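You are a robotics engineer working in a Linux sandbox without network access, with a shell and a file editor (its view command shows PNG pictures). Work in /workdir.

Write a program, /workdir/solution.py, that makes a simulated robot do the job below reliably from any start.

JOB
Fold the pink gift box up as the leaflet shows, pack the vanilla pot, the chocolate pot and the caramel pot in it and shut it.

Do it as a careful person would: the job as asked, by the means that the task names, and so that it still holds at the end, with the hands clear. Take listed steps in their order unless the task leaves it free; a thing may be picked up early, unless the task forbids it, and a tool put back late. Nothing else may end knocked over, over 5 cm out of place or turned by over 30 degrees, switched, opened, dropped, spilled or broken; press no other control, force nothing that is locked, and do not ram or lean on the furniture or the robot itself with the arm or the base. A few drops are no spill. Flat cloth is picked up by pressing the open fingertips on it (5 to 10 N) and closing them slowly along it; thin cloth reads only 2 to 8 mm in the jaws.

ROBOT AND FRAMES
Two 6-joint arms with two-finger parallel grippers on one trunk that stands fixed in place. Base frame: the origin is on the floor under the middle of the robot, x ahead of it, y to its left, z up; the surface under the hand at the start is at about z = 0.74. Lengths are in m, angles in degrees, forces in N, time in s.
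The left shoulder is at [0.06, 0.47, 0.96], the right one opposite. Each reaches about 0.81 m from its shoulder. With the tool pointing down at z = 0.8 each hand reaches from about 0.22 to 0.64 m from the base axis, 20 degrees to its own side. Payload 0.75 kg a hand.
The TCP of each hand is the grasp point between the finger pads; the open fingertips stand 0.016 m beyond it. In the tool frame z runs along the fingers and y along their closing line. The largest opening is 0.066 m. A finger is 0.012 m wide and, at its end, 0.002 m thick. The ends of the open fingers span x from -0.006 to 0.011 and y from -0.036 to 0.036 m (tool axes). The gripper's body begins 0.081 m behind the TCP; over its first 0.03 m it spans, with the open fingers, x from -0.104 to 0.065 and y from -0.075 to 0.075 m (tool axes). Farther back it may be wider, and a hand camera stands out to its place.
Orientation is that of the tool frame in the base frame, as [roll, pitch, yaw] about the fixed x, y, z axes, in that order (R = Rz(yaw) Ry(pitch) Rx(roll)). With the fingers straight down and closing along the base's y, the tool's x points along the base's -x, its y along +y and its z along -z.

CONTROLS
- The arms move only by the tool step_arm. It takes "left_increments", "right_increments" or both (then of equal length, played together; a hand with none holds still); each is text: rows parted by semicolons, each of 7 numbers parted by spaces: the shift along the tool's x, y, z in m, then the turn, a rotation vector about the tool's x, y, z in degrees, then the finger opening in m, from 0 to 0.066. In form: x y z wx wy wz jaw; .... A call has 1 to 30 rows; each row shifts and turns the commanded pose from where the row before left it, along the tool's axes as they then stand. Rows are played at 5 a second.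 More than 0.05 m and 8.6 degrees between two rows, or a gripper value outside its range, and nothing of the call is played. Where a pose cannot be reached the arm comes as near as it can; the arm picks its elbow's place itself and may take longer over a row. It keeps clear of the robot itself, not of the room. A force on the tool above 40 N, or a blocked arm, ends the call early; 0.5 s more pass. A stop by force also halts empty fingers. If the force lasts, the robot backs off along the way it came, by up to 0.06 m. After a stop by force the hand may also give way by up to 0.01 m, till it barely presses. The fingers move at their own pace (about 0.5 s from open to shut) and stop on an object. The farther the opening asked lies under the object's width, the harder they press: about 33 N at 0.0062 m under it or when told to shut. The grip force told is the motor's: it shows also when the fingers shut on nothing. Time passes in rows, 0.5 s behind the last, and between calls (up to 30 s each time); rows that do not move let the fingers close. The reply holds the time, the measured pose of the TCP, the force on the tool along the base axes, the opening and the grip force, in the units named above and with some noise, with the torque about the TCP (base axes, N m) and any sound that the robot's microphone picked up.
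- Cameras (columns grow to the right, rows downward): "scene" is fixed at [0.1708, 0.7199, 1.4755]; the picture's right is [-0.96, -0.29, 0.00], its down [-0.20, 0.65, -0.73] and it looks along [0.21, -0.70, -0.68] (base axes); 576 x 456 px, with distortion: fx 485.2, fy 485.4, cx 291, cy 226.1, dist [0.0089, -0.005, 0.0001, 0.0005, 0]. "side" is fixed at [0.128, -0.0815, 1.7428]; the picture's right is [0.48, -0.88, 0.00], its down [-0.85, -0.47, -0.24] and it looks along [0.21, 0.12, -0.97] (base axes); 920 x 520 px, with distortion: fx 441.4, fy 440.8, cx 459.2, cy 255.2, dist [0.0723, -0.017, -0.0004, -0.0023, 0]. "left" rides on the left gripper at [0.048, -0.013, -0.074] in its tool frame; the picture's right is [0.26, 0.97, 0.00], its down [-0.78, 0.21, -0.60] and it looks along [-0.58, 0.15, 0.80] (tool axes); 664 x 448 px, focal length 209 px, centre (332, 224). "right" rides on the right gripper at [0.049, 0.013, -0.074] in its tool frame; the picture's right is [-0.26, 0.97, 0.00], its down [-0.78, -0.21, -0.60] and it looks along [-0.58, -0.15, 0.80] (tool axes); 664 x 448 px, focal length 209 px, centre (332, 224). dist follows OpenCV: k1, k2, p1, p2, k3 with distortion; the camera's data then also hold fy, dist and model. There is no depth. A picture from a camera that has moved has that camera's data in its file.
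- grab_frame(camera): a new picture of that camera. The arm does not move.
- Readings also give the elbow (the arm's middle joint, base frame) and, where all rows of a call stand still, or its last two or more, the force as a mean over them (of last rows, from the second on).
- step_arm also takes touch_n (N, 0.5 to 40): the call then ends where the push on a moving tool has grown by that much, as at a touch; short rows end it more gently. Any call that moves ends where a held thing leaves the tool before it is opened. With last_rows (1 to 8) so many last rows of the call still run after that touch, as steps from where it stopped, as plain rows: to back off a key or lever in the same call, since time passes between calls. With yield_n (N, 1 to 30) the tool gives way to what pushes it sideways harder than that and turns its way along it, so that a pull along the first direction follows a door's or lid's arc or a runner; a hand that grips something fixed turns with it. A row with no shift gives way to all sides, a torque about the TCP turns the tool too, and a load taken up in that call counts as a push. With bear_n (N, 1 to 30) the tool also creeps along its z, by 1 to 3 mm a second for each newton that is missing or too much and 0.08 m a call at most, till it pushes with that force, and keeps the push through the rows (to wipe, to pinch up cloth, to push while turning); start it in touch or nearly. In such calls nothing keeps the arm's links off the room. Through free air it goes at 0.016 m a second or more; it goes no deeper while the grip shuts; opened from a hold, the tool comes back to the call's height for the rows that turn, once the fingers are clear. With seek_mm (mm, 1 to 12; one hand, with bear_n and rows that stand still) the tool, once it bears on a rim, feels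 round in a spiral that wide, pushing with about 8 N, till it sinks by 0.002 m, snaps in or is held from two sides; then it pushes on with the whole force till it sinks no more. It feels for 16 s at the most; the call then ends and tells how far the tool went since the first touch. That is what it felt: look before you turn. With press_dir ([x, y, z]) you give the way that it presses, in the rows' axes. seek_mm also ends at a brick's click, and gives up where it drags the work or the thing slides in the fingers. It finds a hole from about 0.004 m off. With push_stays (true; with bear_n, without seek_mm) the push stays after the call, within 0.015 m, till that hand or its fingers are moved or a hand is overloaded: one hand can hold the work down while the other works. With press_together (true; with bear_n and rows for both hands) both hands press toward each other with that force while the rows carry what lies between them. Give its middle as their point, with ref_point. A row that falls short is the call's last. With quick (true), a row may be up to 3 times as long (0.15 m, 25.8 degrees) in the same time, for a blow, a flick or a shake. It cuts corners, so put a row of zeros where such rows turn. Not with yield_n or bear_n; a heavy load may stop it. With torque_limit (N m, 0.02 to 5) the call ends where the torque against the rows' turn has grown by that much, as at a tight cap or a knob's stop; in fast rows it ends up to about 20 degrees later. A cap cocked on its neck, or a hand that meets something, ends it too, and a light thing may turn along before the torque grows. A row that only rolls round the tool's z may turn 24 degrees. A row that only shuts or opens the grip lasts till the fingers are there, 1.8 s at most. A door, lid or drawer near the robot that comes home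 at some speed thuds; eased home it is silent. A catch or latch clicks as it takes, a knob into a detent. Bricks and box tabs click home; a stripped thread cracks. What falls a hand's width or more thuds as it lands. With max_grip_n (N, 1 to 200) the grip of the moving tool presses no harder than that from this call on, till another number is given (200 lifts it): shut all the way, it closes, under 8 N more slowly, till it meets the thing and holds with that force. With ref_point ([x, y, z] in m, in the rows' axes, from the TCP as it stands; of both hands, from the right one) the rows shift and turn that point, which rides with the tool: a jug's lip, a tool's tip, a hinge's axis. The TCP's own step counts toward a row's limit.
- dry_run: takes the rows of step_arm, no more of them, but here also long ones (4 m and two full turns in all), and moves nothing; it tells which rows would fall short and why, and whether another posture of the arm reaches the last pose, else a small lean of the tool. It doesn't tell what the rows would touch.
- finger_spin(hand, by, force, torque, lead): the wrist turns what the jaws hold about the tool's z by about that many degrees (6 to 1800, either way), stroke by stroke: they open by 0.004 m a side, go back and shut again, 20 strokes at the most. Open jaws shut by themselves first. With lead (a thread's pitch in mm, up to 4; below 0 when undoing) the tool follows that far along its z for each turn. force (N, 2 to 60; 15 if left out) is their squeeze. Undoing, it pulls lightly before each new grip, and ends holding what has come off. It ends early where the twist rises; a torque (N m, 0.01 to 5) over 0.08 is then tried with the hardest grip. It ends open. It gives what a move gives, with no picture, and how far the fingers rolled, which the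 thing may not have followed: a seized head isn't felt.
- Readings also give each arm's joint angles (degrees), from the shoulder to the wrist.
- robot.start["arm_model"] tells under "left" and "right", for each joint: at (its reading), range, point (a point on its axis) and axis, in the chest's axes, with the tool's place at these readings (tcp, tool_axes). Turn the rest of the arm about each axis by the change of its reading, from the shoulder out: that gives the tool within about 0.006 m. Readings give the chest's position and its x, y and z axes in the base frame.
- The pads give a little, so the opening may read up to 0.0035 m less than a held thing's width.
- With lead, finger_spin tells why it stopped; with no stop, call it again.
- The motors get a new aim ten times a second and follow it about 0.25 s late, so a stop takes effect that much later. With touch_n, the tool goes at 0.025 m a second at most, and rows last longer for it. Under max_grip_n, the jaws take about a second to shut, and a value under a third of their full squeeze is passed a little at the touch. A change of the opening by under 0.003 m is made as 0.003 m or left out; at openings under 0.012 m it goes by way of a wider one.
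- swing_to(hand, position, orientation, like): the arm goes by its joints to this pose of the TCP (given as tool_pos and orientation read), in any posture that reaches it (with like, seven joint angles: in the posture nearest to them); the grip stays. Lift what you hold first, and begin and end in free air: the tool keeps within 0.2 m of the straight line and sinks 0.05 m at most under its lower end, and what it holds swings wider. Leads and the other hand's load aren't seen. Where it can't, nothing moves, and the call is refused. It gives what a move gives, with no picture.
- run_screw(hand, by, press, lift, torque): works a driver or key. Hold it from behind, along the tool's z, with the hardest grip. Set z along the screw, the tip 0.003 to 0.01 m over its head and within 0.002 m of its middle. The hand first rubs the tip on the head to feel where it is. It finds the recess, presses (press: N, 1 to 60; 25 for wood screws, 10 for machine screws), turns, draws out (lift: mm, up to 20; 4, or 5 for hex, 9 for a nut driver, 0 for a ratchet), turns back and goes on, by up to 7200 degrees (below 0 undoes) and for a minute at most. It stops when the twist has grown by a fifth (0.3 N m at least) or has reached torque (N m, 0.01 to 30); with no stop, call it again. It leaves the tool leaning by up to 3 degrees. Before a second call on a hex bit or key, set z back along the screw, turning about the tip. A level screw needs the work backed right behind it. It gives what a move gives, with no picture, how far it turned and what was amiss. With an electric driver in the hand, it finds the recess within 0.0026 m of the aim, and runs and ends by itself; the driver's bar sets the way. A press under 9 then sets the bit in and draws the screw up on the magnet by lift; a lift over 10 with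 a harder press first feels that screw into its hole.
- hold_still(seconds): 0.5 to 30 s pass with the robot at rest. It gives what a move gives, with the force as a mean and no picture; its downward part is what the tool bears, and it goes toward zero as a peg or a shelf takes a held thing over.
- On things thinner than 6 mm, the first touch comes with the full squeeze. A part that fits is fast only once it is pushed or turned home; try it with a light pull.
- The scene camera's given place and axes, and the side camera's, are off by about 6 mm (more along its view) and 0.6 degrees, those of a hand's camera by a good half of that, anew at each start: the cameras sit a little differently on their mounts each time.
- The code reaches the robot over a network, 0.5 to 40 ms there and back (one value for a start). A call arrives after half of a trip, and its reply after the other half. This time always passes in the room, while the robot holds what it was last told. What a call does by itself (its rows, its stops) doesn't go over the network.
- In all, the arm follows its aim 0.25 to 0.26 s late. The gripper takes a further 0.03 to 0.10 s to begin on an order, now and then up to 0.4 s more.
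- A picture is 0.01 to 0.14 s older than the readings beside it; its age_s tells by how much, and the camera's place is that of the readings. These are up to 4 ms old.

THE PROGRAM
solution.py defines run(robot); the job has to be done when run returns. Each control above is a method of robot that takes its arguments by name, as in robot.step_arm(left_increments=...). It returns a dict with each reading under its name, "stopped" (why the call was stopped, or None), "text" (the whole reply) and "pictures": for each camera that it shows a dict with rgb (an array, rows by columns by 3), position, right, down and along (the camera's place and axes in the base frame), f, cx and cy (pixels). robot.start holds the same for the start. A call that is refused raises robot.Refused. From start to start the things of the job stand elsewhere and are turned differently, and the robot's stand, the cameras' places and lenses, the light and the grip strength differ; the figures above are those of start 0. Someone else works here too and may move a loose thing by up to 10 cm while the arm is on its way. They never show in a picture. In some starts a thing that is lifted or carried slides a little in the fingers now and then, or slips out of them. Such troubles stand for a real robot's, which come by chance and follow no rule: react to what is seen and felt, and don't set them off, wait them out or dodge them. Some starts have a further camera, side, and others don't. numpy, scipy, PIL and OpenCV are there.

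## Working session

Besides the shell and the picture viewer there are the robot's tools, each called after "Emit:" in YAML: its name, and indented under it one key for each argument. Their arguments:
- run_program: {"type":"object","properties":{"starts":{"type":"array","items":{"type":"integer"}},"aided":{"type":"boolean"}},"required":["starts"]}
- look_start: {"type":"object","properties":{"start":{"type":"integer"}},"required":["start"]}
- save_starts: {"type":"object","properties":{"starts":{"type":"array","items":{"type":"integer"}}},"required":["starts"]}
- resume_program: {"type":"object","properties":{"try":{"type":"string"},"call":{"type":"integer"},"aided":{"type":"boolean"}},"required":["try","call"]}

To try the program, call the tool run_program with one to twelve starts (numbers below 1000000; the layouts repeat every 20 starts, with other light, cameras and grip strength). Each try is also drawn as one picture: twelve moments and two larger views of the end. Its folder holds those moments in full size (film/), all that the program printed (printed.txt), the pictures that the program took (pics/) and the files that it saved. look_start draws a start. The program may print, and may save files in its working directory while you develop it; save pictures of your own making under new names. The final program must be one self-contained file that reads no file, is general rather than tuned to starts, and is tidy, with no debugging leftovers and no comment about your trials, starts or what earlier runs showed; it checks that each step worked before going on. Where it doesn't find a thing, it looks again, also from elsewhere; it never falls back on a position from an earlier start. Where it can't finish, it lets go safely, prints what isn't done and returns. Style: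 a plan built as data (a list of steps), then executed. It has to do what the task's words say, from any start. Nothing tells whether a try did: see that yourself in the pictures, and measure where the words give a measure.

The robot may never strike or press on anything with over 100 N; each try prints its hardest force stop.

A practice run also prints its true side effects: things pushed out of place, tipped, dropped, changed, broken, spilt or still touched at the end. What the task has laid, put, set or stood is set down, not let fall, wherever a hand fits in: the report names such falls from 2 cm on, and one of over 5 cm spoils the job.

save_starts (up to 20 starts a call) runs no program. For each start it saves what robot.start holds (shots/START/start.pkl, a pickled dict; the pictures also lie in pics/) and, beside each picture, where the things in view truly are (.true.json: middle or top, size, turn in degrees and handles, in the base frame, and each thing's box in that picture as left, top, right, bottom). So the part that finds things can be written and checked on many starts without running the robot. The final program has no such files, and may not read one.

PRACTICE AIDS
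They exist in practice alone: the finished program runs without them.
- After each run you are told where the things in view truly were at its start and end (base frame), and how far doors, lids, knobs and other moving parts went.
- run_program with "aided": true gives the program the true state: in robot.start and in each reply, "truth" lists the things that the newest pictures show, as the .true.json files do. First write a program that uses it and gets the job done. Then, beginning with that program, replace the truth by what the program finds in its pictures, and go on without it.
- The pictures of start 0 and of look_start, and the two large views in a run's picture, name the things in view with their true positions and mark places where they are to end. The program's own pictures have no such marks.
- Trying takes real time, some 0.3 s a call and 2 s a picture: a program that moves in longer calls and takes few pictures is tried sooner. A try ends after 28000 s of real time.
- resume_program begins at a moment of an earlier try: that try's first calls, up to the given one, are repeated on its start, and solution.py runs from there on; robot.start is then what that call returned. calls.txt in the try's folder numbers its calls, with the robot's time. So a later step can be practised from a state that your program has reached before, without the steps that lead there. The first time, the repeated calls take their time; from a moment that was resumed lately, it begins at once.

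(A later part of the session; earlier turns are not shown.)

```bash
cd /workdir; cat dev/c2_vision.py
```

```text
from c1_model import *


# ---------------------------------------------------------------- seeing

class Picture:
    """One camera picture, with the arms' state at that moment."""

    def __init__(self, camera, data, joints, jaws):
        self.camera, self.rgb, self.joints, self.jaws = camera, data["rgb"], joints, jaws
        axes = Rotation.from_matrix(np.c_[data["right"], data["down"], data["along"]]).as_matrix()
        self.told = frame(data["position"], axes)
        self.focal = np.array([data["f"], data.get("fy", data["f"])])
        self.centre = np.array([data["cx"], data["cy"]]) - 0.5
        self.lens = data.get("dist", np.zeros(5))
        self.size = np.array(self.rgb.shape[1::-1])
        red, green, blue = cv2.split(np.log(cv2.GaussianBlur(self.rgb.astype(np.float32), (0, 0), 0.7) + 8))
        self.light = (red + green + blue) / 3
        self.hue = cv2.merge([red - green, blue - green])
        self.pink = self.pinkness()

    def pinkness(self):
        """0 to 1 for each pixel, scaled to the card's colour in this picture."""
        magenta, blue = self.hue.sum(2), self.hue[..., 1]
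        sure = (magenta > 0.25) & (blue > 0.03) & (self.hue[..., 0] > 0.1) & (self.light > 4.2)
        level = np.median(magenta[sure]) if sure.sum() > 200 else 0.45
        return np.clip((magenta + 0.1) / (0.85 * level + 0.1), 0, 1).astype(np.float32)

    def project(self, pose, points):
        local = apply(inv(pose), points)
        depth = local[..., 2]
        x, y = np.moveaxis(np.clip(local[..., :2] / np.maximum(depth, 1e-3)[..., None], -30, 30), -1, 0)
        k1, k2, p1, p2, _ = self.lens
        r2 = np.minimum(x * x + y * y, 2.5)
        gain = 1 + k1 * r2 + k2 * r2 * r2
        bent = np.stack([x * gain + 2 * p1 * x * y + p2 * (r2 + 2 * x * x),
                         y * gain + 2 * p2 * x * y + p1 * (r2 + 2 * y * y)], -1)
        return bent * self.focal + self.centre, depth

    def ray(self, pose, pixels):
        matrix = np.array([[self.focal[0], 0, self.centre[0]], [0, self.focal[1], self.centre[1]], [0, 0, 1]])
        flat = cv2.undistortPoints(np.array(pixels, float).reshape(-1, 1, 2), matrix, np.array(self.lens, float))
        return np.c_[flat[:, 0], np.ones(len(flat))] @ pose[:3, :3].T

    def fill(self, mask, pose, points, value=1):
        """Paint the convex hull of the points, cut off in front of the lens."""
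        depth = apply(inv(pose), points)[:, 2] - 0.008
        ahead, behind = depth > 0, depth <= 0
        if ahead.any():
            share = depth[ahead][:, None] / (depth[ahead][:, None] - depth[behind])
            cuts = points[ahead][:, None] + share[..., None] * (points[behind] - points[ahead][:, None])
            pixels = self.project(pose, np.vstack([points[ahead], cuts.reshape(-1, 3)]))[0]
            cv2.fillConvexPoly(mask, cv2.convexHull(np.round(pixels).astype(np.int32)), value)


def sample(image, pixels, outside=0.0):
    pixels = np.asarray(pixels, np.float32)
    shape = pixels.shape[:-1]
    pixels = pixels.reshape(shape[0], -1, 2)
    values = cv2.remap(image, pixels, None, cv2.INTER_LINEAR, borderMode=cv2.BORDER_CONSTANT, borderValue=outside)
    return values.reshape(shape + image.shape[2:])


def strongest(score, offsets, window):
    """Sub-pixel place and height of the best peak in each row, near ones preferred."""
    rows = np.arange(len(score))[:, None]
    near = np.exp(-0.5 * (offsets / (0.7 * window[:, None])) ** 2) * (np.abs(offsets) <= window[:, None])
    best = (score * near).argmax(1)[:, None]
    around = np.clip(best + np.arange(-3, 4), 0, len(offsets) - 1)
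    peak = score[rows, around].max(1)
    weight = np.maximum(score[rows, around] - 0.5 * peak[:, None], 0) + 1e-9
    return (weight * offsets[around]).sum(1) / weight.sum(1), peak


class Tracker:
    """One Gaussian estimate of the box's place and folds, the joints' offsets and the cameras' mounts."""
    BOX, FOLDS = np.arange(6), np.arange(6, 22)
    OFFSETS = {"left": np.arange(22, 28), "right": np.arange(28, 34)}
    PLAY = {"left": np.arange(34, 40), "right": np.arange(40, 46)}
    MOUNT = {name: np.arange(46, 52) + 6 * i for i, name in enumerate(("left", "right", "scene", "side"))}
    PLAY_SPREAD = np.r_[[0.6 * MM] * 3, np.radians([0.15] * 3)]

    def __init__(self, chains):
        self.chains, self.pots = chains, []
        self.x, spread = np.zeros(70), np.full(70, 1e-4)
        self.x[2], spread[2] = TABLE_Z, 1 * MM
        for hand in HANDS:
            spread[self.OFFSETS[hand]] = np.radians([0.9, 0.6, 0.9, 1.8, 2.0, 2.0])
            spread[self.PLAY[hand]] = self.PLAY_SPREAD
            spread[self.MOUNT[hand]] = np.r_[[3.5 * MM] * 3, np.radians([0.25] * 3)]
        for name in ("scene", "side"):
            spread[self.MOUNT[name]] = np.r_[5 * MM, 5 * MM, 12 * MM, np.radians([0.5] * 3)]
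        self.cov = np.diag(spread ** 2)

    # ---- what is believed

    def box(self):
        return frame(self.x[:3], turn((0, 0, self.x[5])) @ turn((self.x[3], self.x[4], 0)))

    def desk(self):
        """The box's frame as it would lie flat on the table."""
        return frame(self.x[:3], turn((0, 0, self.x[5])))

    def poses(self):
        return panel_poses(self.box(), self.x[self.FOLDS])

    def angle(self, name):
        return np.degrees(self.x[5 + INDEX[name]])

    def doubt(self, name):
        return np.degrees(np.sqrt(self.cov[5 + INDEX[name], 5 + INDEX[name]]))

    def tool(self, hand, joints):
        return self.chains[hand].forward(joints + self.x[self.OFFSETS[hand]])[0] @ nudge(self.x[self.PLAY[hand]])

    def eye(self, picture):
        name = picture.camera
        if name not in HANDS:
            return picture.told @ nudge(self.x[self.MOUNT[name]])
        mount = inv(self.chains[name].forward(picture.joints[name])[0]) @ picture.told
        return self.tool(name, picture.joints[name]) @ mount @ nudge(self.x[self.MOUNT[name]])

    # ---- changing the belief by hand

    def reset(self, indices, spread, values=None):
        self.cov[indices, :] = self.cov[:, indices] = 0
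        self.cov[indices, indices] = np.square(spread)
        if values is not None:
            self.x[indices] = values

    def expect(self, name, angle, spread):
        self.reset(5 + INDEX[name], np.radians(spread), np.radians(angle))

    def loosen(self, shift_mm, turn_deg):
        self.cov[[0, 1, 5], [0, 1, 5]] += np.square([shift_mm * MM, shift_mm * MM, np.radians(turn_deg)])

    # ---- measuring

    def clear_view(self, picture):
        """1 where neither an arm nor a pot can be in the picture."""
        eye, mask = self.eye(picture), np.zeros(picture.size[::-1], np.uint8)
        for hand in HANDS:
            tool, jaw = self.tool(hand, picture.joints[hand]), (0, picture.jaws[hand] / 2, 0)
            parts = [(part + jaw) * (1, s, 1) for part in (FINGER, CARRIAGE) for s in (-1, 1)]
            for part in parts + (BODY[:1] if hand == picture.camera else BODY):
                picture.fill(mask, eye, apply(tool, part))
            if hand != picture.camera:
                points = self.chains[hand].forward(picture.joints[hand] + self.x[self.OFFSETS[hand]])[1]
                cube = corners(*[(-0.033, 0.033)] * 3)
                for a, b in ((1, 2), (2, 4), (4, 5)):
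                    picture.fill(mask, eye, np.vstack([points[a] + cube, points[b] + cube]))
        for pot in self.pots:
            picture.fill(mask, eye, pot)
        return (1 - cv2.dilate(mask, np.ones((7, 7), np.uint8))).astype(np.float32)

    def rims_in_view(self, picture, only=None):
        """The visible border points: place, pixel, way across the edge, panel, and whether card lies behind."""
        eye, poses = self.eye(picture), self.poses()
        keep = np.ones(len(RIM_PANEL), bool) if only is None else only[RIM_PANEL]
        panel, joined, pose = RIM_PANEL[keep], RIM_JOINED[keep], poses[RIM_PANEL[keep]]
        point = np.einsum("nij,nj->ni", pose[:, :3, :3], RIM_POINT[keep]) + pose[:, :3, 3]
        out, normal = np.einsum("nij,nj->ni", pose[:, :3, :3], RIM_OUT[keep]), pose[:, :3, 2]
        sight = unit(eye[:3, 3] - point)
        facing = (sight * normal).sum(1)
        other = poses[joined][:, :3, 2]
        flat = (joined >= 0) & ((normal * other).sum(1) > np.cos(np.radians(25)))
        hollow = (joined >= 0) & (facing > 0) & ((sight * other).sum(1) > 0)
        hits = ray_hits(poses, eye[:3, 3], point - out * MM)
        hits[panel, np.arange(len(panel))] = np.inf
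        point = point + np.sign(facing)[:, None] * normal * CARD / 2
        pixel, depth = picture.project(eye, point)
        along = unit(picture.project(eye, point + np.cross(out, normal) * MM)[0] - pixel)
        across = np.c_[along[:, 1], -along[:, 0]]
        across *= np.sign(((picture.project(eye, point + out * MM)[0] - pixel) * across).sum(1))[:, None]
        seen = (~flat & ~hollow & (hits.min(0) > 1) & (np.abs(facing) > 0.05) & (depth > 0.02)
                & (np.abs(pixel - picture.size / 2) < picture.size / 2 - 3).all(1))
        point, pixel, across, panel, depth = (a[seen] for a in (point, pixel, across, panel, depth))
        if not seen.any():
            return point, pixel, across, panel, np.zeros(0, bool)
        beyond = eye[:3, 3] + picture.ray(eye, pixel + 3 * across) * depth[:, None]
        return point, pixel, across, panel, np.isfinite(ray_hits(poses, eye[:3, 3], beyond).min(0))

    @staticmethod
    def edge_scores(picture, clear, pixel, across, on_card, offsets):
        """How much each place along each search line looks like a border of the card."""
        step = offsets[1] - offsets[0]
        gap = int(round(2.5 / step))
        wide = offsets[0] + step * (np.arange(len(offsets) + gap) - gap / 2)
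        line = pixel[:, None] + wide[None, :, None] * across[:, None]
        side = np.c_[across[:, 1], -across[:, 0]][:, None] * 1.5
        pink, light = (sum(sample(image, line + k * side) for k in (-1, 0, 1)) / 3
                       for image in (picture.pink, picture.light))
        free = sample(clear, line) > 0.99
        usable = free[:, gap:] & free[:, :-gap]
        colour = np.maximum(pink[:, :-gap] - pink[:, gap:], 0)
        shade = np.abs(light[:, :-gap] - light[:, gap:]) * (pink[:, :-gap] > 0.55)
        return np.where(on_card[:, None], np.tanh(shade * 5), colour) * usable, usable

    @staticmethod
    def leverage(picture, eye, point, across):
        """Rows that turn a twist of the point into its shift in pixels across the edge."""
        pixel = picture.project(eye, point)[0]
        slope = np.stack([((picture.project(eye, point + d * 1e-5)[0] - pixel) * across).sum(1) / 1e-5
                          for d in np.eye(3)], 1)
        return np.c_[np.cross(point, slope), slope]

    def box_rows(self, picture, point, across, panel):
        name, eye, poses = picture.camera, self.eye(picture), self.poses()
        lever = self.leverage(picture, eye, point, across)
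        rows = np.zeros((len(point), len(self.x)))
        rows[:, :3] = lever[:, 3:]
        rows[:, 3:6] = lever @ twists_of(self.desk())[3:].T
        for i, fold in enumerate(PANELS[1:], 1):
            axis = poses[i][:3, :3] @ fold.axis
            rows[:, 5 + i] = lever @ np.r_[axis, np.cross(apply(poses[i], fold.pivot), axis)] * CARRIES[i, panel]
        rows[:, self.MOUNT[name]] = -lever @ twists_of(eye).T
        if name in HANDS:
            tool, points, axes = self.chains[name].forward(picture.joints[name] + self.x[self.OFFSETS[name]])
            rows[:, self.OFFSETS[name]] = -lever @ np.c_[axes, np.cross(points, axes)].T
            rows[:, self.PLAY[name]] = -lever @ twists_of(tool).T
        return rows

    def window(self, rows, cov, widest):
        return np.clip(2.5 * np.sqrt(((rows @ cov) * rows).sum(1)), 3, widest)

    def measure_box(self, picture, cov, widest):
        point, pixel, across, panel, on_card = self.rims_in_view(picture)
        if not len(point):
            return np.zeros((0, len(self.x))), np.zeros(0), np.zeros(0), np.zeros(0)
        rows = self.box_rows(picture, point, across, panel)
        window = self.window(rows, cov, widest)
        offsets = np.arange(-np.ceil(window.max()), np.ceil(window.max()) + 0.1, 0.5)
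        score, usable = self.edge_scores(picture, picture.clear, pixel, across, on_card, offsets)
        shift, peak = strongest(score, offsets, window)
        open_view = usable[:, len(offsets) // 2]
        weight = (peak > 0.25) * np.where(on_card, 0.5, 1.0) * np.minimum(peak * 2, 1)
        picture.found = (panel[open_view], ((weight > 0) & (np.abs(shift) < 2))[open_view], pixel[open_view])
        return rows, shift, weight, window

    def measure_fingers(self, picture, cov, widest):
        """The fingers' own edges tell how the hand's camera sits on its mount."""
        hand = picture.camera
        eye, tool = self.eye(picture), self.tool(hand, picture.joints[hand])
        share = np.linspace(0, 1, 10)[:, None]
        jaw = np.array([0, picture.jaws[hand] / 2, 0])
        parts = [(((a + share * (b - a)) + jaw) * (1, s, 1), np.tile((b - a) * (1, s, 1), (10, 1)),
                  np.tile((jaw + (2 * MM, 4 * MM, -8 * MM)) * (1, s, 1), (10, 1)))
                 for a, b in FINGER_EDGES for s in (-1, 1)]
        point, along, core = (np.vstack(column) for column in zip(*parts))
        pixel = picture.project(eye, apply(tool, point))[0]
        along = unit(picture.project(eye, apply(tool, point + along * 0.01))[0] - pixel)
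        across = np.c_[along[:, 1], -along[:, 0]]
        across *= np.sign(((pixel - picture.project(eye, apply(tool, core))[0]) * across).sum(1))[:, None]
        rows = np.zeros((len(point), len(self.x)))
        rows[:, self.MOUNT[hand]] = -self.leverage(picture, eye, apply(tool, point), across) @ twists_of(eye).T
        window = self.window(rows, cov, widest)
        offsets = np.arange(-np.ceil(window.max()), np.ceil(window.max()) + 0.1, 0.5)
        red = cv2.GaussianBlur(picture.rgb[..., 0].astype(np.float32), (0, 0), 0.6)
        inner, outer = (sample(red, pixel[:, None] + (offsets + d)[None, :, None] * across[:, None]) for d in (-1, 1))
        shift, peak = strongest(np.maximum(outer - inner, 0), offsets, window)
        return rows, shift, (peak > 25) * 2.0, window

    def fit(self, pictures, measure, widths):
        """Iterated, outlier-proof update of the belief from the edges that measure finds."""
        prior, cov = self.x.copy(), self.cov.copy()
        scale = np.sqrt(np.diag(cov))
        known = inv(cov / np.outer(scale, scale))
        for widest in widths:
            rows, shift, weight, window = (np.concatenate(c) for c in zip(*(measure(p, cov, widest) for p in pictures)))
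            rows, change = rows * scale, np.zeros(len(scale))
            for tightness in (1.0, 0.7, 0.45, 0.3, 0.3, 0.3):
                slack = np.maximum(window * tightness, 0.8)
                trust = weight / (1 + ((shift - rows @ change) / slack) ** 2) ** 2 / (4 * slack ** 2)
                total = known + rows.T @ (rows * trust[:, None])
                change = np.linalg.solve(total, rows.T @ (trust * shift) - known @ ((self.x - prior) / scale))
            self.x = self.x + change * scale
        self.cov = inv(total) * np.outer(scale, scale)
        self.cov = (self.cov + self.cov.T) / 2

    def seat_camera(self, picture):
        self.fit([picture], self.measure_fingers, (20, 10, 5, 3, 3))

    def update(self, pictures, widest=30):
        for picture in pictures:
            if picture.camera in HANDS:
                self.reset(self.PLAY[picture.camera], self.PLAY_SPREAD, 0)
            picture.clear = self.clear_view(picture)
        widths = [w for w in (45, 45, 30, 30, 20, 20, 12, 12, 7, 5, 3, 3, 3) if w <= widest]
        self.fit(pictures, self.measure_box, widths)
```

```bash
cd /workdir; cat dev/c3_arm.py; cat dev/dbg.py; cat dev/last.sh
```

```text
from c2_vision import *
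from collections import namedtuple


# ---------------------------------------------------------------- moving

# A waypoint: the true pose of the fingertips' middle, the opening, and the force (N) to push with.
Spot = namedtuple("Spot", "pose jaw push", defaults=(None, np.zeros(3)))
JOINT_STIFFNESS = np.array([75, 240, 300, 50, 140, 10])


def tool_axes(yaw=0.0, lean_u=0.0, lean_v=0.0):
    """Tool axes in the box frame. At yaw 0 the jaws close along u with the camera in front;
    the leans (degrees) tip the gripper's body toward +u and +v."""
    return turn(np.radians([-lean_v, lean_u, 0.0])) @ turn((0, 0, np.radians(yaw + 90))) @ np.diag([-1.0, 1, -1])


def between(a, b, share):
    return frame(a[:3, 3] + share * (b[:3, 3] - a[:3, 3]), a[:3, :3] @ turn(share * turn_of(inv(a) @ b)))


def distance(a, b, step, swing):
    """How many steps of that length (m) and swing (degrees) lie between two poses."""
    return max(np.linalg.norm(a[:3, 3] - b[:3, 3]) / step, np.degrees(np.linalg.norm(turn_of(inv(a) @ b))) / swing)


class Arm:
    """One arm: its readings, and commands that lead it by as much as its joints' friction holds it back."""

    def __init__(self, hand, chain, start):
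        self.hand, self.chain, self.lag = hand, chain, np.zeros((2, 6))
        self.read(start)
        self.command, self.jaw, self.push, self.aim = self.pose, self.width, np.zeros(3), self.joints

    def read(self, reply):
        hand = self.hand
        axes = Rotation.from_euler("xyz", reply[hand + "_orientation"], degrees=True).as_matrix()
        self.pose = frame(reply[hand + "_tool_pos"], axes)
        self.joints = self.chain.solve(self.pose, np.radians(reply[hand + "_joint angles"])[Chain.JOINTS])[0]
        self.width, self.grip = reply[hand + "_gripper_width"], reply[hand + "_grasp_force"]
        self.force = np.array(reply[hand + "_wrist_force"])

    def dead_band(self, joints):
        """Least and greatest lead of the command at which each joint stays at rest."""
        tool, points, axes = self.chain.forward(joints)
        masses = [(0.35 * points[1] + 0.65 * points[2], 0.9, 2), ((points[2] + points[3]) / 2, 0.32, 3),
                  ((points[3] + points[4]) / 2, 0.41, 4), ((points[4] + points[5]) / 2, 0.12, 5),
                  (apply(tool, (-0.02, 0, -0.105)), 0.95, 6)]
        shoulder, elbow = (sum(m * np.cross(c - points[j], (0, 0, -9.81)) @ axes[j] for c, m, k in masses if j < k)
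                           for j in (1, 2))
        low = [-0.12, 0.53 - 0.21 * shoulder, -1.95 + 0.37 * elbow, -0.2, -0.25, -0.22]
        high = [0.12, 0.78 - 0.05 * shoulder, -1.1 + 0.41 * elbow, 0.2, 0.25, 0.22]
        return np.radians([low, high]) + self.lag

    def give(self, joints, push):
        """How far the joints yield when the fingertips push with that force."""
        tool, points, axes = self.chain.forward(joints)
        return np.cross(axes, (tool @ TIP)[:3, 3] - points) @ push / JOINT_STIFFNESS

    def origin(self):
        """Where the next move begins: a pushing arm goes on from its aim, a free one from where it is."""
        return self.aim if self.push.any() else self.joints

    def rows(self, path, before):
        """Text rows for a path of (joint angles, jaw, push) that begins at the given joint angles."""
        before = before + self.give(before, self.push)
        lead = self.chain.solve(self.command, before)[0] - before
        rows = []
        for self.aim, self.jaw, self.push in path:
            give = self.give(self.aim, self.push)
            joints = self.aim + give
            low, high = self.dead_band(joints)
            lead = np.clip(np.clip(lead, low, high) + 6 * (joints - before) + 0.4 * give, low, high)
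            pose = self.chain.forward(joints + lead)[0]
            pose = between(self.command, pose, 1 / max(1, distance(self.command, pose, 0.048, 8.4)))
            step = inv(self.command) @ pose
            rows.append(" ".join("%.6f" % n for n in (*step[:3, 3], *np.degrees(turn_of(step)), self.jaw)))
            self.command, before = pose, joints
        self.leading = (lead - low) / (high - low)
        return "; ".join(rows)

    def learn(self):
        """After a free move: what is left of the error is the joints' sag in this posture."""
        if np.abs(self.aim - self.joints).max() < np.radians(1.5):
            share = 0.2 + 0.5 * np.array([1 - self.leading, self.leading])
            lag = np.clip(self.lag + share * (self.aim - self.joints), -0.015, 0.015)
            low, high = self.dead_band(self.joints) - self.lag + lag
            self.lag = lag + np.outer([-0.5, 0.5], np.maximum(np.radians(0.1) - (high - low), 0))


class Rig:
    """The robot, moved in terms of where its fingertips truly are."""

    def __init__(self, robot):
        self.robot, start = robot, robot.start
        chest = frame(start["chest position"], np.transpose(start["chest axes"]))
        self.chains = {h: Chain(start["arm_model"][h], chest) for h in HANDS}
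        self.arms = {h: Arm(h, self.chains[h], start) for h in HANDS}
        self.tracker = Tracker(self.chains)
        self.fixed = [name for name in ("scene", "side") if name in start["pictures"]]
        self.reply = start

    def picture(self, camera, reply=None):
        data = (reply or self.robot.grab_frame(camera=camera))["pictures"][camera]
        return Picture(camera, data, {h: a.joints for h, a in self.arms.items()},
                       {h: a.width for h, a in self.arms.items()})

    def tip(self, hand):
        """True pose of the point midway between the fingertips."""
        return self.tracker.tool(hand, self.arms[hand].joints) @ TIP

    def joints_for(self, hand, tip, near):
        tracker = self.tracker
        offsets = tracker.x[tracker.OFFSETS[hand]]
        joints, miss = self.chains[hand].solve(tip @ inv(TIP) @ inv(nudge(tracker.x[tracker.PLAY[hand]])), near + offsets)
        return joints - offsets, miss

    def spread_out(self, hand, way, step, swing):
        """Joint angles, opening and push, row by row, through the waypoints."""
        arm, path = self.arms[hand], []
        joints = arm.origin()
        here = Spot(self.tracker.tool(hand, joints) @ TIP, arm.jaw, arm.push)
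        for spot in way:
            spot = spot._replace(jaw=here.jaw if spot.jaw is None else spot.jaw)
            count = int(max(distance(here.pose, spot.pose, step, swing), np.linalg.norm(spot.push - here.push) / 6)) + 1
            for share in np.arange(1, count + 1) / count:
                joints, miss = self.joints_for(hand, between(here.pose, spot.pose, share), joints)
                self.worst_miss = max(self.worst_miss, miss)
                path.append((joints, spot.jaw, here.push + share * (spot.push - here.push)))
            here = spot
        return path

    def by_joints(self, hand, way):
        """Like spread_out, but each joint turns evenly: for long ways through free air."""
        arm, path = self.arms[hand], []
        joints = arm.origin()
        for spot in way:
            near = self.chains[hand].posture(spot.pose @ inv(TIP))[0]
            goal, miss = self.joints_for(hand, spot.pose, near)
            self.worst_miss = max(self.worst_miss, miss)
            poses = [arm.chain.forward(q)[0] for q in np.linspace(joints, goal, 9)]
            count = int(8 * max(distance(a, b, 30 * MM, 6.5) for a, b in zip(poses, poses[1:]))) + 1
            jaw = arm.jaw if spot.jaw is None else spot.jaw
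            path += [(q, jaw, np.zeros(3)) for q in np.linspace(joints, goal, count + 1)[1:]]
            joints = goal
        return path

    def move(self, ways, step=25 * MM, swing=5.5, free=False, far=False, **options):
        """Play the hands' waypoints together. False if the robot stopped on the way."""
        self.worst_miss = 0
        paths = {hand: self.by_joints(hand, way) if far else self.spread_out(hand, way, step, swing)
                 for hand, way in ways.items()}
        count = max(len(path) for path in paths.values())
        for path in paths.values():
            path += path[-1:] * (count - len(path))
        for first in range(0, count, 30):
            rows = {}
            for hand, path in paths.items():
                arm = self.arms[hand]
                rows[hand + "_increments"] = arm.rows(path[first:first + 30], arm.aim if first else arm.origin())
            self.take(self.robot.step_arm(**rows, **options))
            if self.reply["stopped"]:
                for arm in self.arms.values():
                    arm.command, arm.push = arm.pose, np.zeros(3)
                return False
        if free:
            for hand in ways:
                self.arms[hand].learn()
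        return True

    def take(self, reply):
        self.reply = reply
        for arm in self.arms.values():
            arm.read(reply)
import pickle,sys,os,glob,time
from c3_arm import *
np.set_printoptions(suppress=True,linewidth=220,precision=1)
def tname(n): return n.replace('pink gift box ','').replace(' flap','').replace('wall top','top').replace('lid wing','wing').replace(' wall','')
def short(n): return {'front':'F','back':'B','lid':'L','tuck':'T'}.get(n) or ''.join(w[0] for w in n.split())
def overlay(tr,p,k=1):
    im=np.clip((p.rgb[...,::-1]/255.)**.8*255,0,255).astype(np.uint8).copy()
    if not hasattr(p,'clear'): p.clear=tr.clear_view(p)
    e=cv2.Canny((p.clear*255).astype(np.uint8),50,100)>0; im[e]=(0,160,255)
    point,pixel,across,panel,on=tr.rims_in_view(p)
    for q,o in zip(pixel,on): cv2.circle(im,tuple(int(round(a*16)) for a in q),12,(255,255,0) if o else (0,255,0),-1,cv2.LINE_AA,4)
    return cv2.rotate(im,cv2.ROTATE_180) if p.camera in HANDS else im
class Spy:
    """Wraps the robot: counts calls, keeps the truth."""
    def __init__(s,robot): s.r=robot; s.start=robot.start; s.Refused=robot.Refused; s.n=0; s.th={}; s.seen=[]; s.note(robot.start)
    def note(s,r):
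        if 'truth' in r: s.seen=[]
        for t in r.get('truth',[]): n=tname(t['name']); s.th[n]=t; s.seen.append(n)
    def __getattr__(s,k):
        f=getattr(s.r,k)
        def g(**kw): r=f(**kw); s.n+=1; s.note(r); return r
        return g
    def angles(s):
        b=s.th.get('pink gift box')
        if not b: return ''
        return '%d,%d,%d '%tuple(np.round(np.array(b['centre'])*1000))+'%d t%s '%(b['yaw'],b['tilt'])+' '.join(short(n)+'=%.0f'%s.th[n]['now'] for n in sorted(s.seen) if 'now' in s.th[n] and abs(s.th[n]['now'])>.5)
class Lab(Rig):
    def __init__(s,robot,resume=None):
        s.out=open('out.txt','w',buffering=1); s.states={}; spy=Spy(robot)
        if resume:
            s.states=pickle.load(open(glob.glob(f'/workdir/runs/{resume[0]}*/states.pkl')[0],'rb'))
            st,th=pickle.loads(s.states[resume[1]]); s.__dict__.update(st); s.robot=spy; spy.n=resume[1]; [setattr(a,'lag',a.lag*np.ones((2,6))) for a in s.arms.values()]; spy.th={**th,**spy.th}; s.reply=robot.start
        else:
            Rig.__init__(s,spy); tr=s.tracker; b=spy.th['pink gift box']
            tr.reset([0,1,5],[.002,.002,.02],[*b['centre'][:2],np.radians(b['yaw'])])
            ps=[s.picture(c,spy.start) for c in HANDS]
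            for p in ps: tr.seat_camera(p)
            tr.update(ps+[s.picture(c,spy.start) for c in s.fixed],45)
    def say(s,*a): print(*a,file=s.out)
    def mark(s,txt=''):
        s.states[s.robot.n]=pickle.dumps(({k:v for k,v in s.__dict__.items() if k not in('robot','out','states','reply')},s.robot.th)); pickle.dump(s.states,open('states.pkl','wb')); s.say('MARK',s.robot.n,txt)
    def P(s,p,R): return s.tracker.desk()@frame(np.array(p)*MM,R)
    def way(s,h,way):
        return [w if isinstance(w,Spot) else Spot(s.P(w[0],w[1]),None if len(w)<3 or w[2] is None else w[2]*MM,s.F(w[3] if len(w)>3 else 0)) for w in way]
    def F(s,f): return s.tracker.desk()[:3,:3]@(np.array([0,0,-f],float) if np.isscalar(f) else np.array(f,float))
    def go(s,h,*way,quiet=False,**kw): return s.both({h:way},quiet,**kw)
    def both(s,ways,quiet=False,**kw):
        W={h:s.way(h,w) for h,w in ways.items()}; ok=s.move(W,**kw)
        for h in W:
            a=s.arms[h]
            if ok and not a.push.any():
                with open('joints.txt','a') as f: print(HANDS.index(h),*a.joints,*(a.chain.solve(a.command,a.joints)[0]-a.joints),*a.leading,*(a.aim-a.joints),file=f)
        if not ok: s.say('STOP',s.reply['stopped'][:110])
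        if s.worst_miss>.001: s.say('MISS',s.worst_miss)
        snd=[l for l in s.reply['text'].split('\n') if any(w in l for w in('click','thud','sound','heard'))]
        if snd: s.say(snd)
        if not quiet:
            for h in W: s.tell(h,W[h][-1][0])
        return ok
    def settle(s,h,*way,n=3,tol=.8,**kw):
        way=s.way(h,way); s.go(h,*way,free=True,quiet=True,**kw)
        for i in range(n):
            if np.linalg.norm(s.tip(h)[:3,3]-way[-1].pose[:3,3])<tol*MM: break
            s.go(h,way[-1],free=True,quiet=True)
        else: pass
    def tell(s,h,goal):
        D=s.tracker.desk(); t=inv(D)@s.tip(h); g=inv(D)@goal; a=s.arms[h]
        s.say(s.robot.n,h[0],'%.0f,%.0f,%.0f'%tuple(g[:3,3]/MM),'e %.1f,%.1f,%.1f'%tuple((t-g)[:3,3]/MM),'F %.0f,%.0f,%.0f'%tuple(D[:3,:3].T@a.force),'j%.1f/%.0f'%(a.width/MM,a.grip),'|',s.robot.angles())
    def look(s,*cams,loosen=(1,.3),cheat=True,widest=30):
        tr=s.tracker; ps=[s.picture(c) for c in cams]; tr.loosen(*loosen)
        if cheat:
            for n in s.robot.seen:
                if n in INDEX: tr.expect(n,s.robot.th[n]['now'],1)
            for n in INDEX:
                if n!='floor' and n not in s.robot.seen: i=5+INDEX[n]; tr.cov[i,i]+=np.radians(2)**2
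            b=s.robot.th['pink gift box']
            if np.hypot(*(tr.x[:2]-b['centre'][:2]))>.004 or abs(np.degrees(tr.x[5])-b['yaw'])>1.5: tr.reset([0,1,5],[.002,.002,.02],[*b['centre'][:2],np.radians(b['yaw'])])
        for p in ps:
            if p.camera in HANDS and p.jaws[p.camera]>.06 and tr.cov[tr.MOUNT[p.camera][2],tr.MOUNT[p.camera][2]]>.0004**2: tr.seat_camera(p)
        tr.update(ps,widest)
        for p in ps: cv2.imwrite('ov_%03d_%s.png'%(s.robot.n,p.camera),overlay(tr,p))
        s.say('look',s.robot.n,*[(p.camera+' %d/%d'%(p.found[1].sum(),len(p.found[1]))) for p in ps if hasattr(p,'found')],'box %.1f,%.1f,%.1f'%tuple(tr.x[:3]/MM),np.degrees(tr.x[5]).round(1),*['%.1f,%.1f,%.1f'%tuple((inv(tr.desk())@s.tip(h))[:3,3]/MM) for h in cams if h in HANDS],'|',s.robot.angles())
A=tool_axes
from scipy.spatial import ConvexHull
def aim(back,camera):
    z=-unit(back); x=unit(np.array(camera,float)-z*np.dot(camera,z)); return np.c_[x,np.cross(z,x),z]
def _grid(p):
    lo,hi=p.outline.min(0),p.outline.max(0); g=np.array([(a,b,CARD/2) for a in np.arange(lo[0],hi[0],.005) for b in np.arange(lo[1],hi[1],.005)])
    g=g[(g@p.outward.T<=(p.outline*p.outward).sum(1)).all(1)]
    return np.vstack([g,RIM_POINT[RIM_PANEL==INDEX[p.name]],p.outline])
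GRID=[_grid(p) for p in PANELS]
def parts(jaw):
    j=(0,jaw/2,0)
    return dict(zip(['f-','f+','c-','c+','rail','d405','body','cam'],[(part+j)*(1,s,1) for part in (FINGER,CARRIAGE) for s in (-1,1)]+BODY))
def clearance(tip,jaw,angles,lim=4,skip=('f-','f+')):
    """tip pose in the desk frame; angles dict. Returns close pairs in mm."""
    P=panel_poses(np.eye(4),np.radians([angles.get(p.name,0) for p in PANELS[1:]])); T=tip@inv(TIP); out=[]
    for n,pts in parts(jaw).items():
        E=ConvexHull(pts).equations; z=apply(T,pts)[:,2].min()/MM
        if z<lim+3 and (n not in skip or z<-1.5): out.append('%s/table %.0f'%(n,z))
        for p,g,pose in zip(PANELS,GRID,P):
            d=(apply(inv(T)@pose,g)@E[:,:3].T+E[:,3]).max(1).min()/MM-.75
            if d<(lim if n not in skip else 1): out.append('%s/%s %.0f'%(n,short(p.name) if p.name!='floor' else 'fl',d))
    return out
#!/bin/bash
cd /workdir; d=$(ls -d runs/* | tail -1); grep -v -E "^look|^MARK" $d/out.txt | grep -v -E "^[0-9]+ [lr] .* e .*QUIET" | cut -c1-${1:-150}; head -20 $d/printed.txt
```

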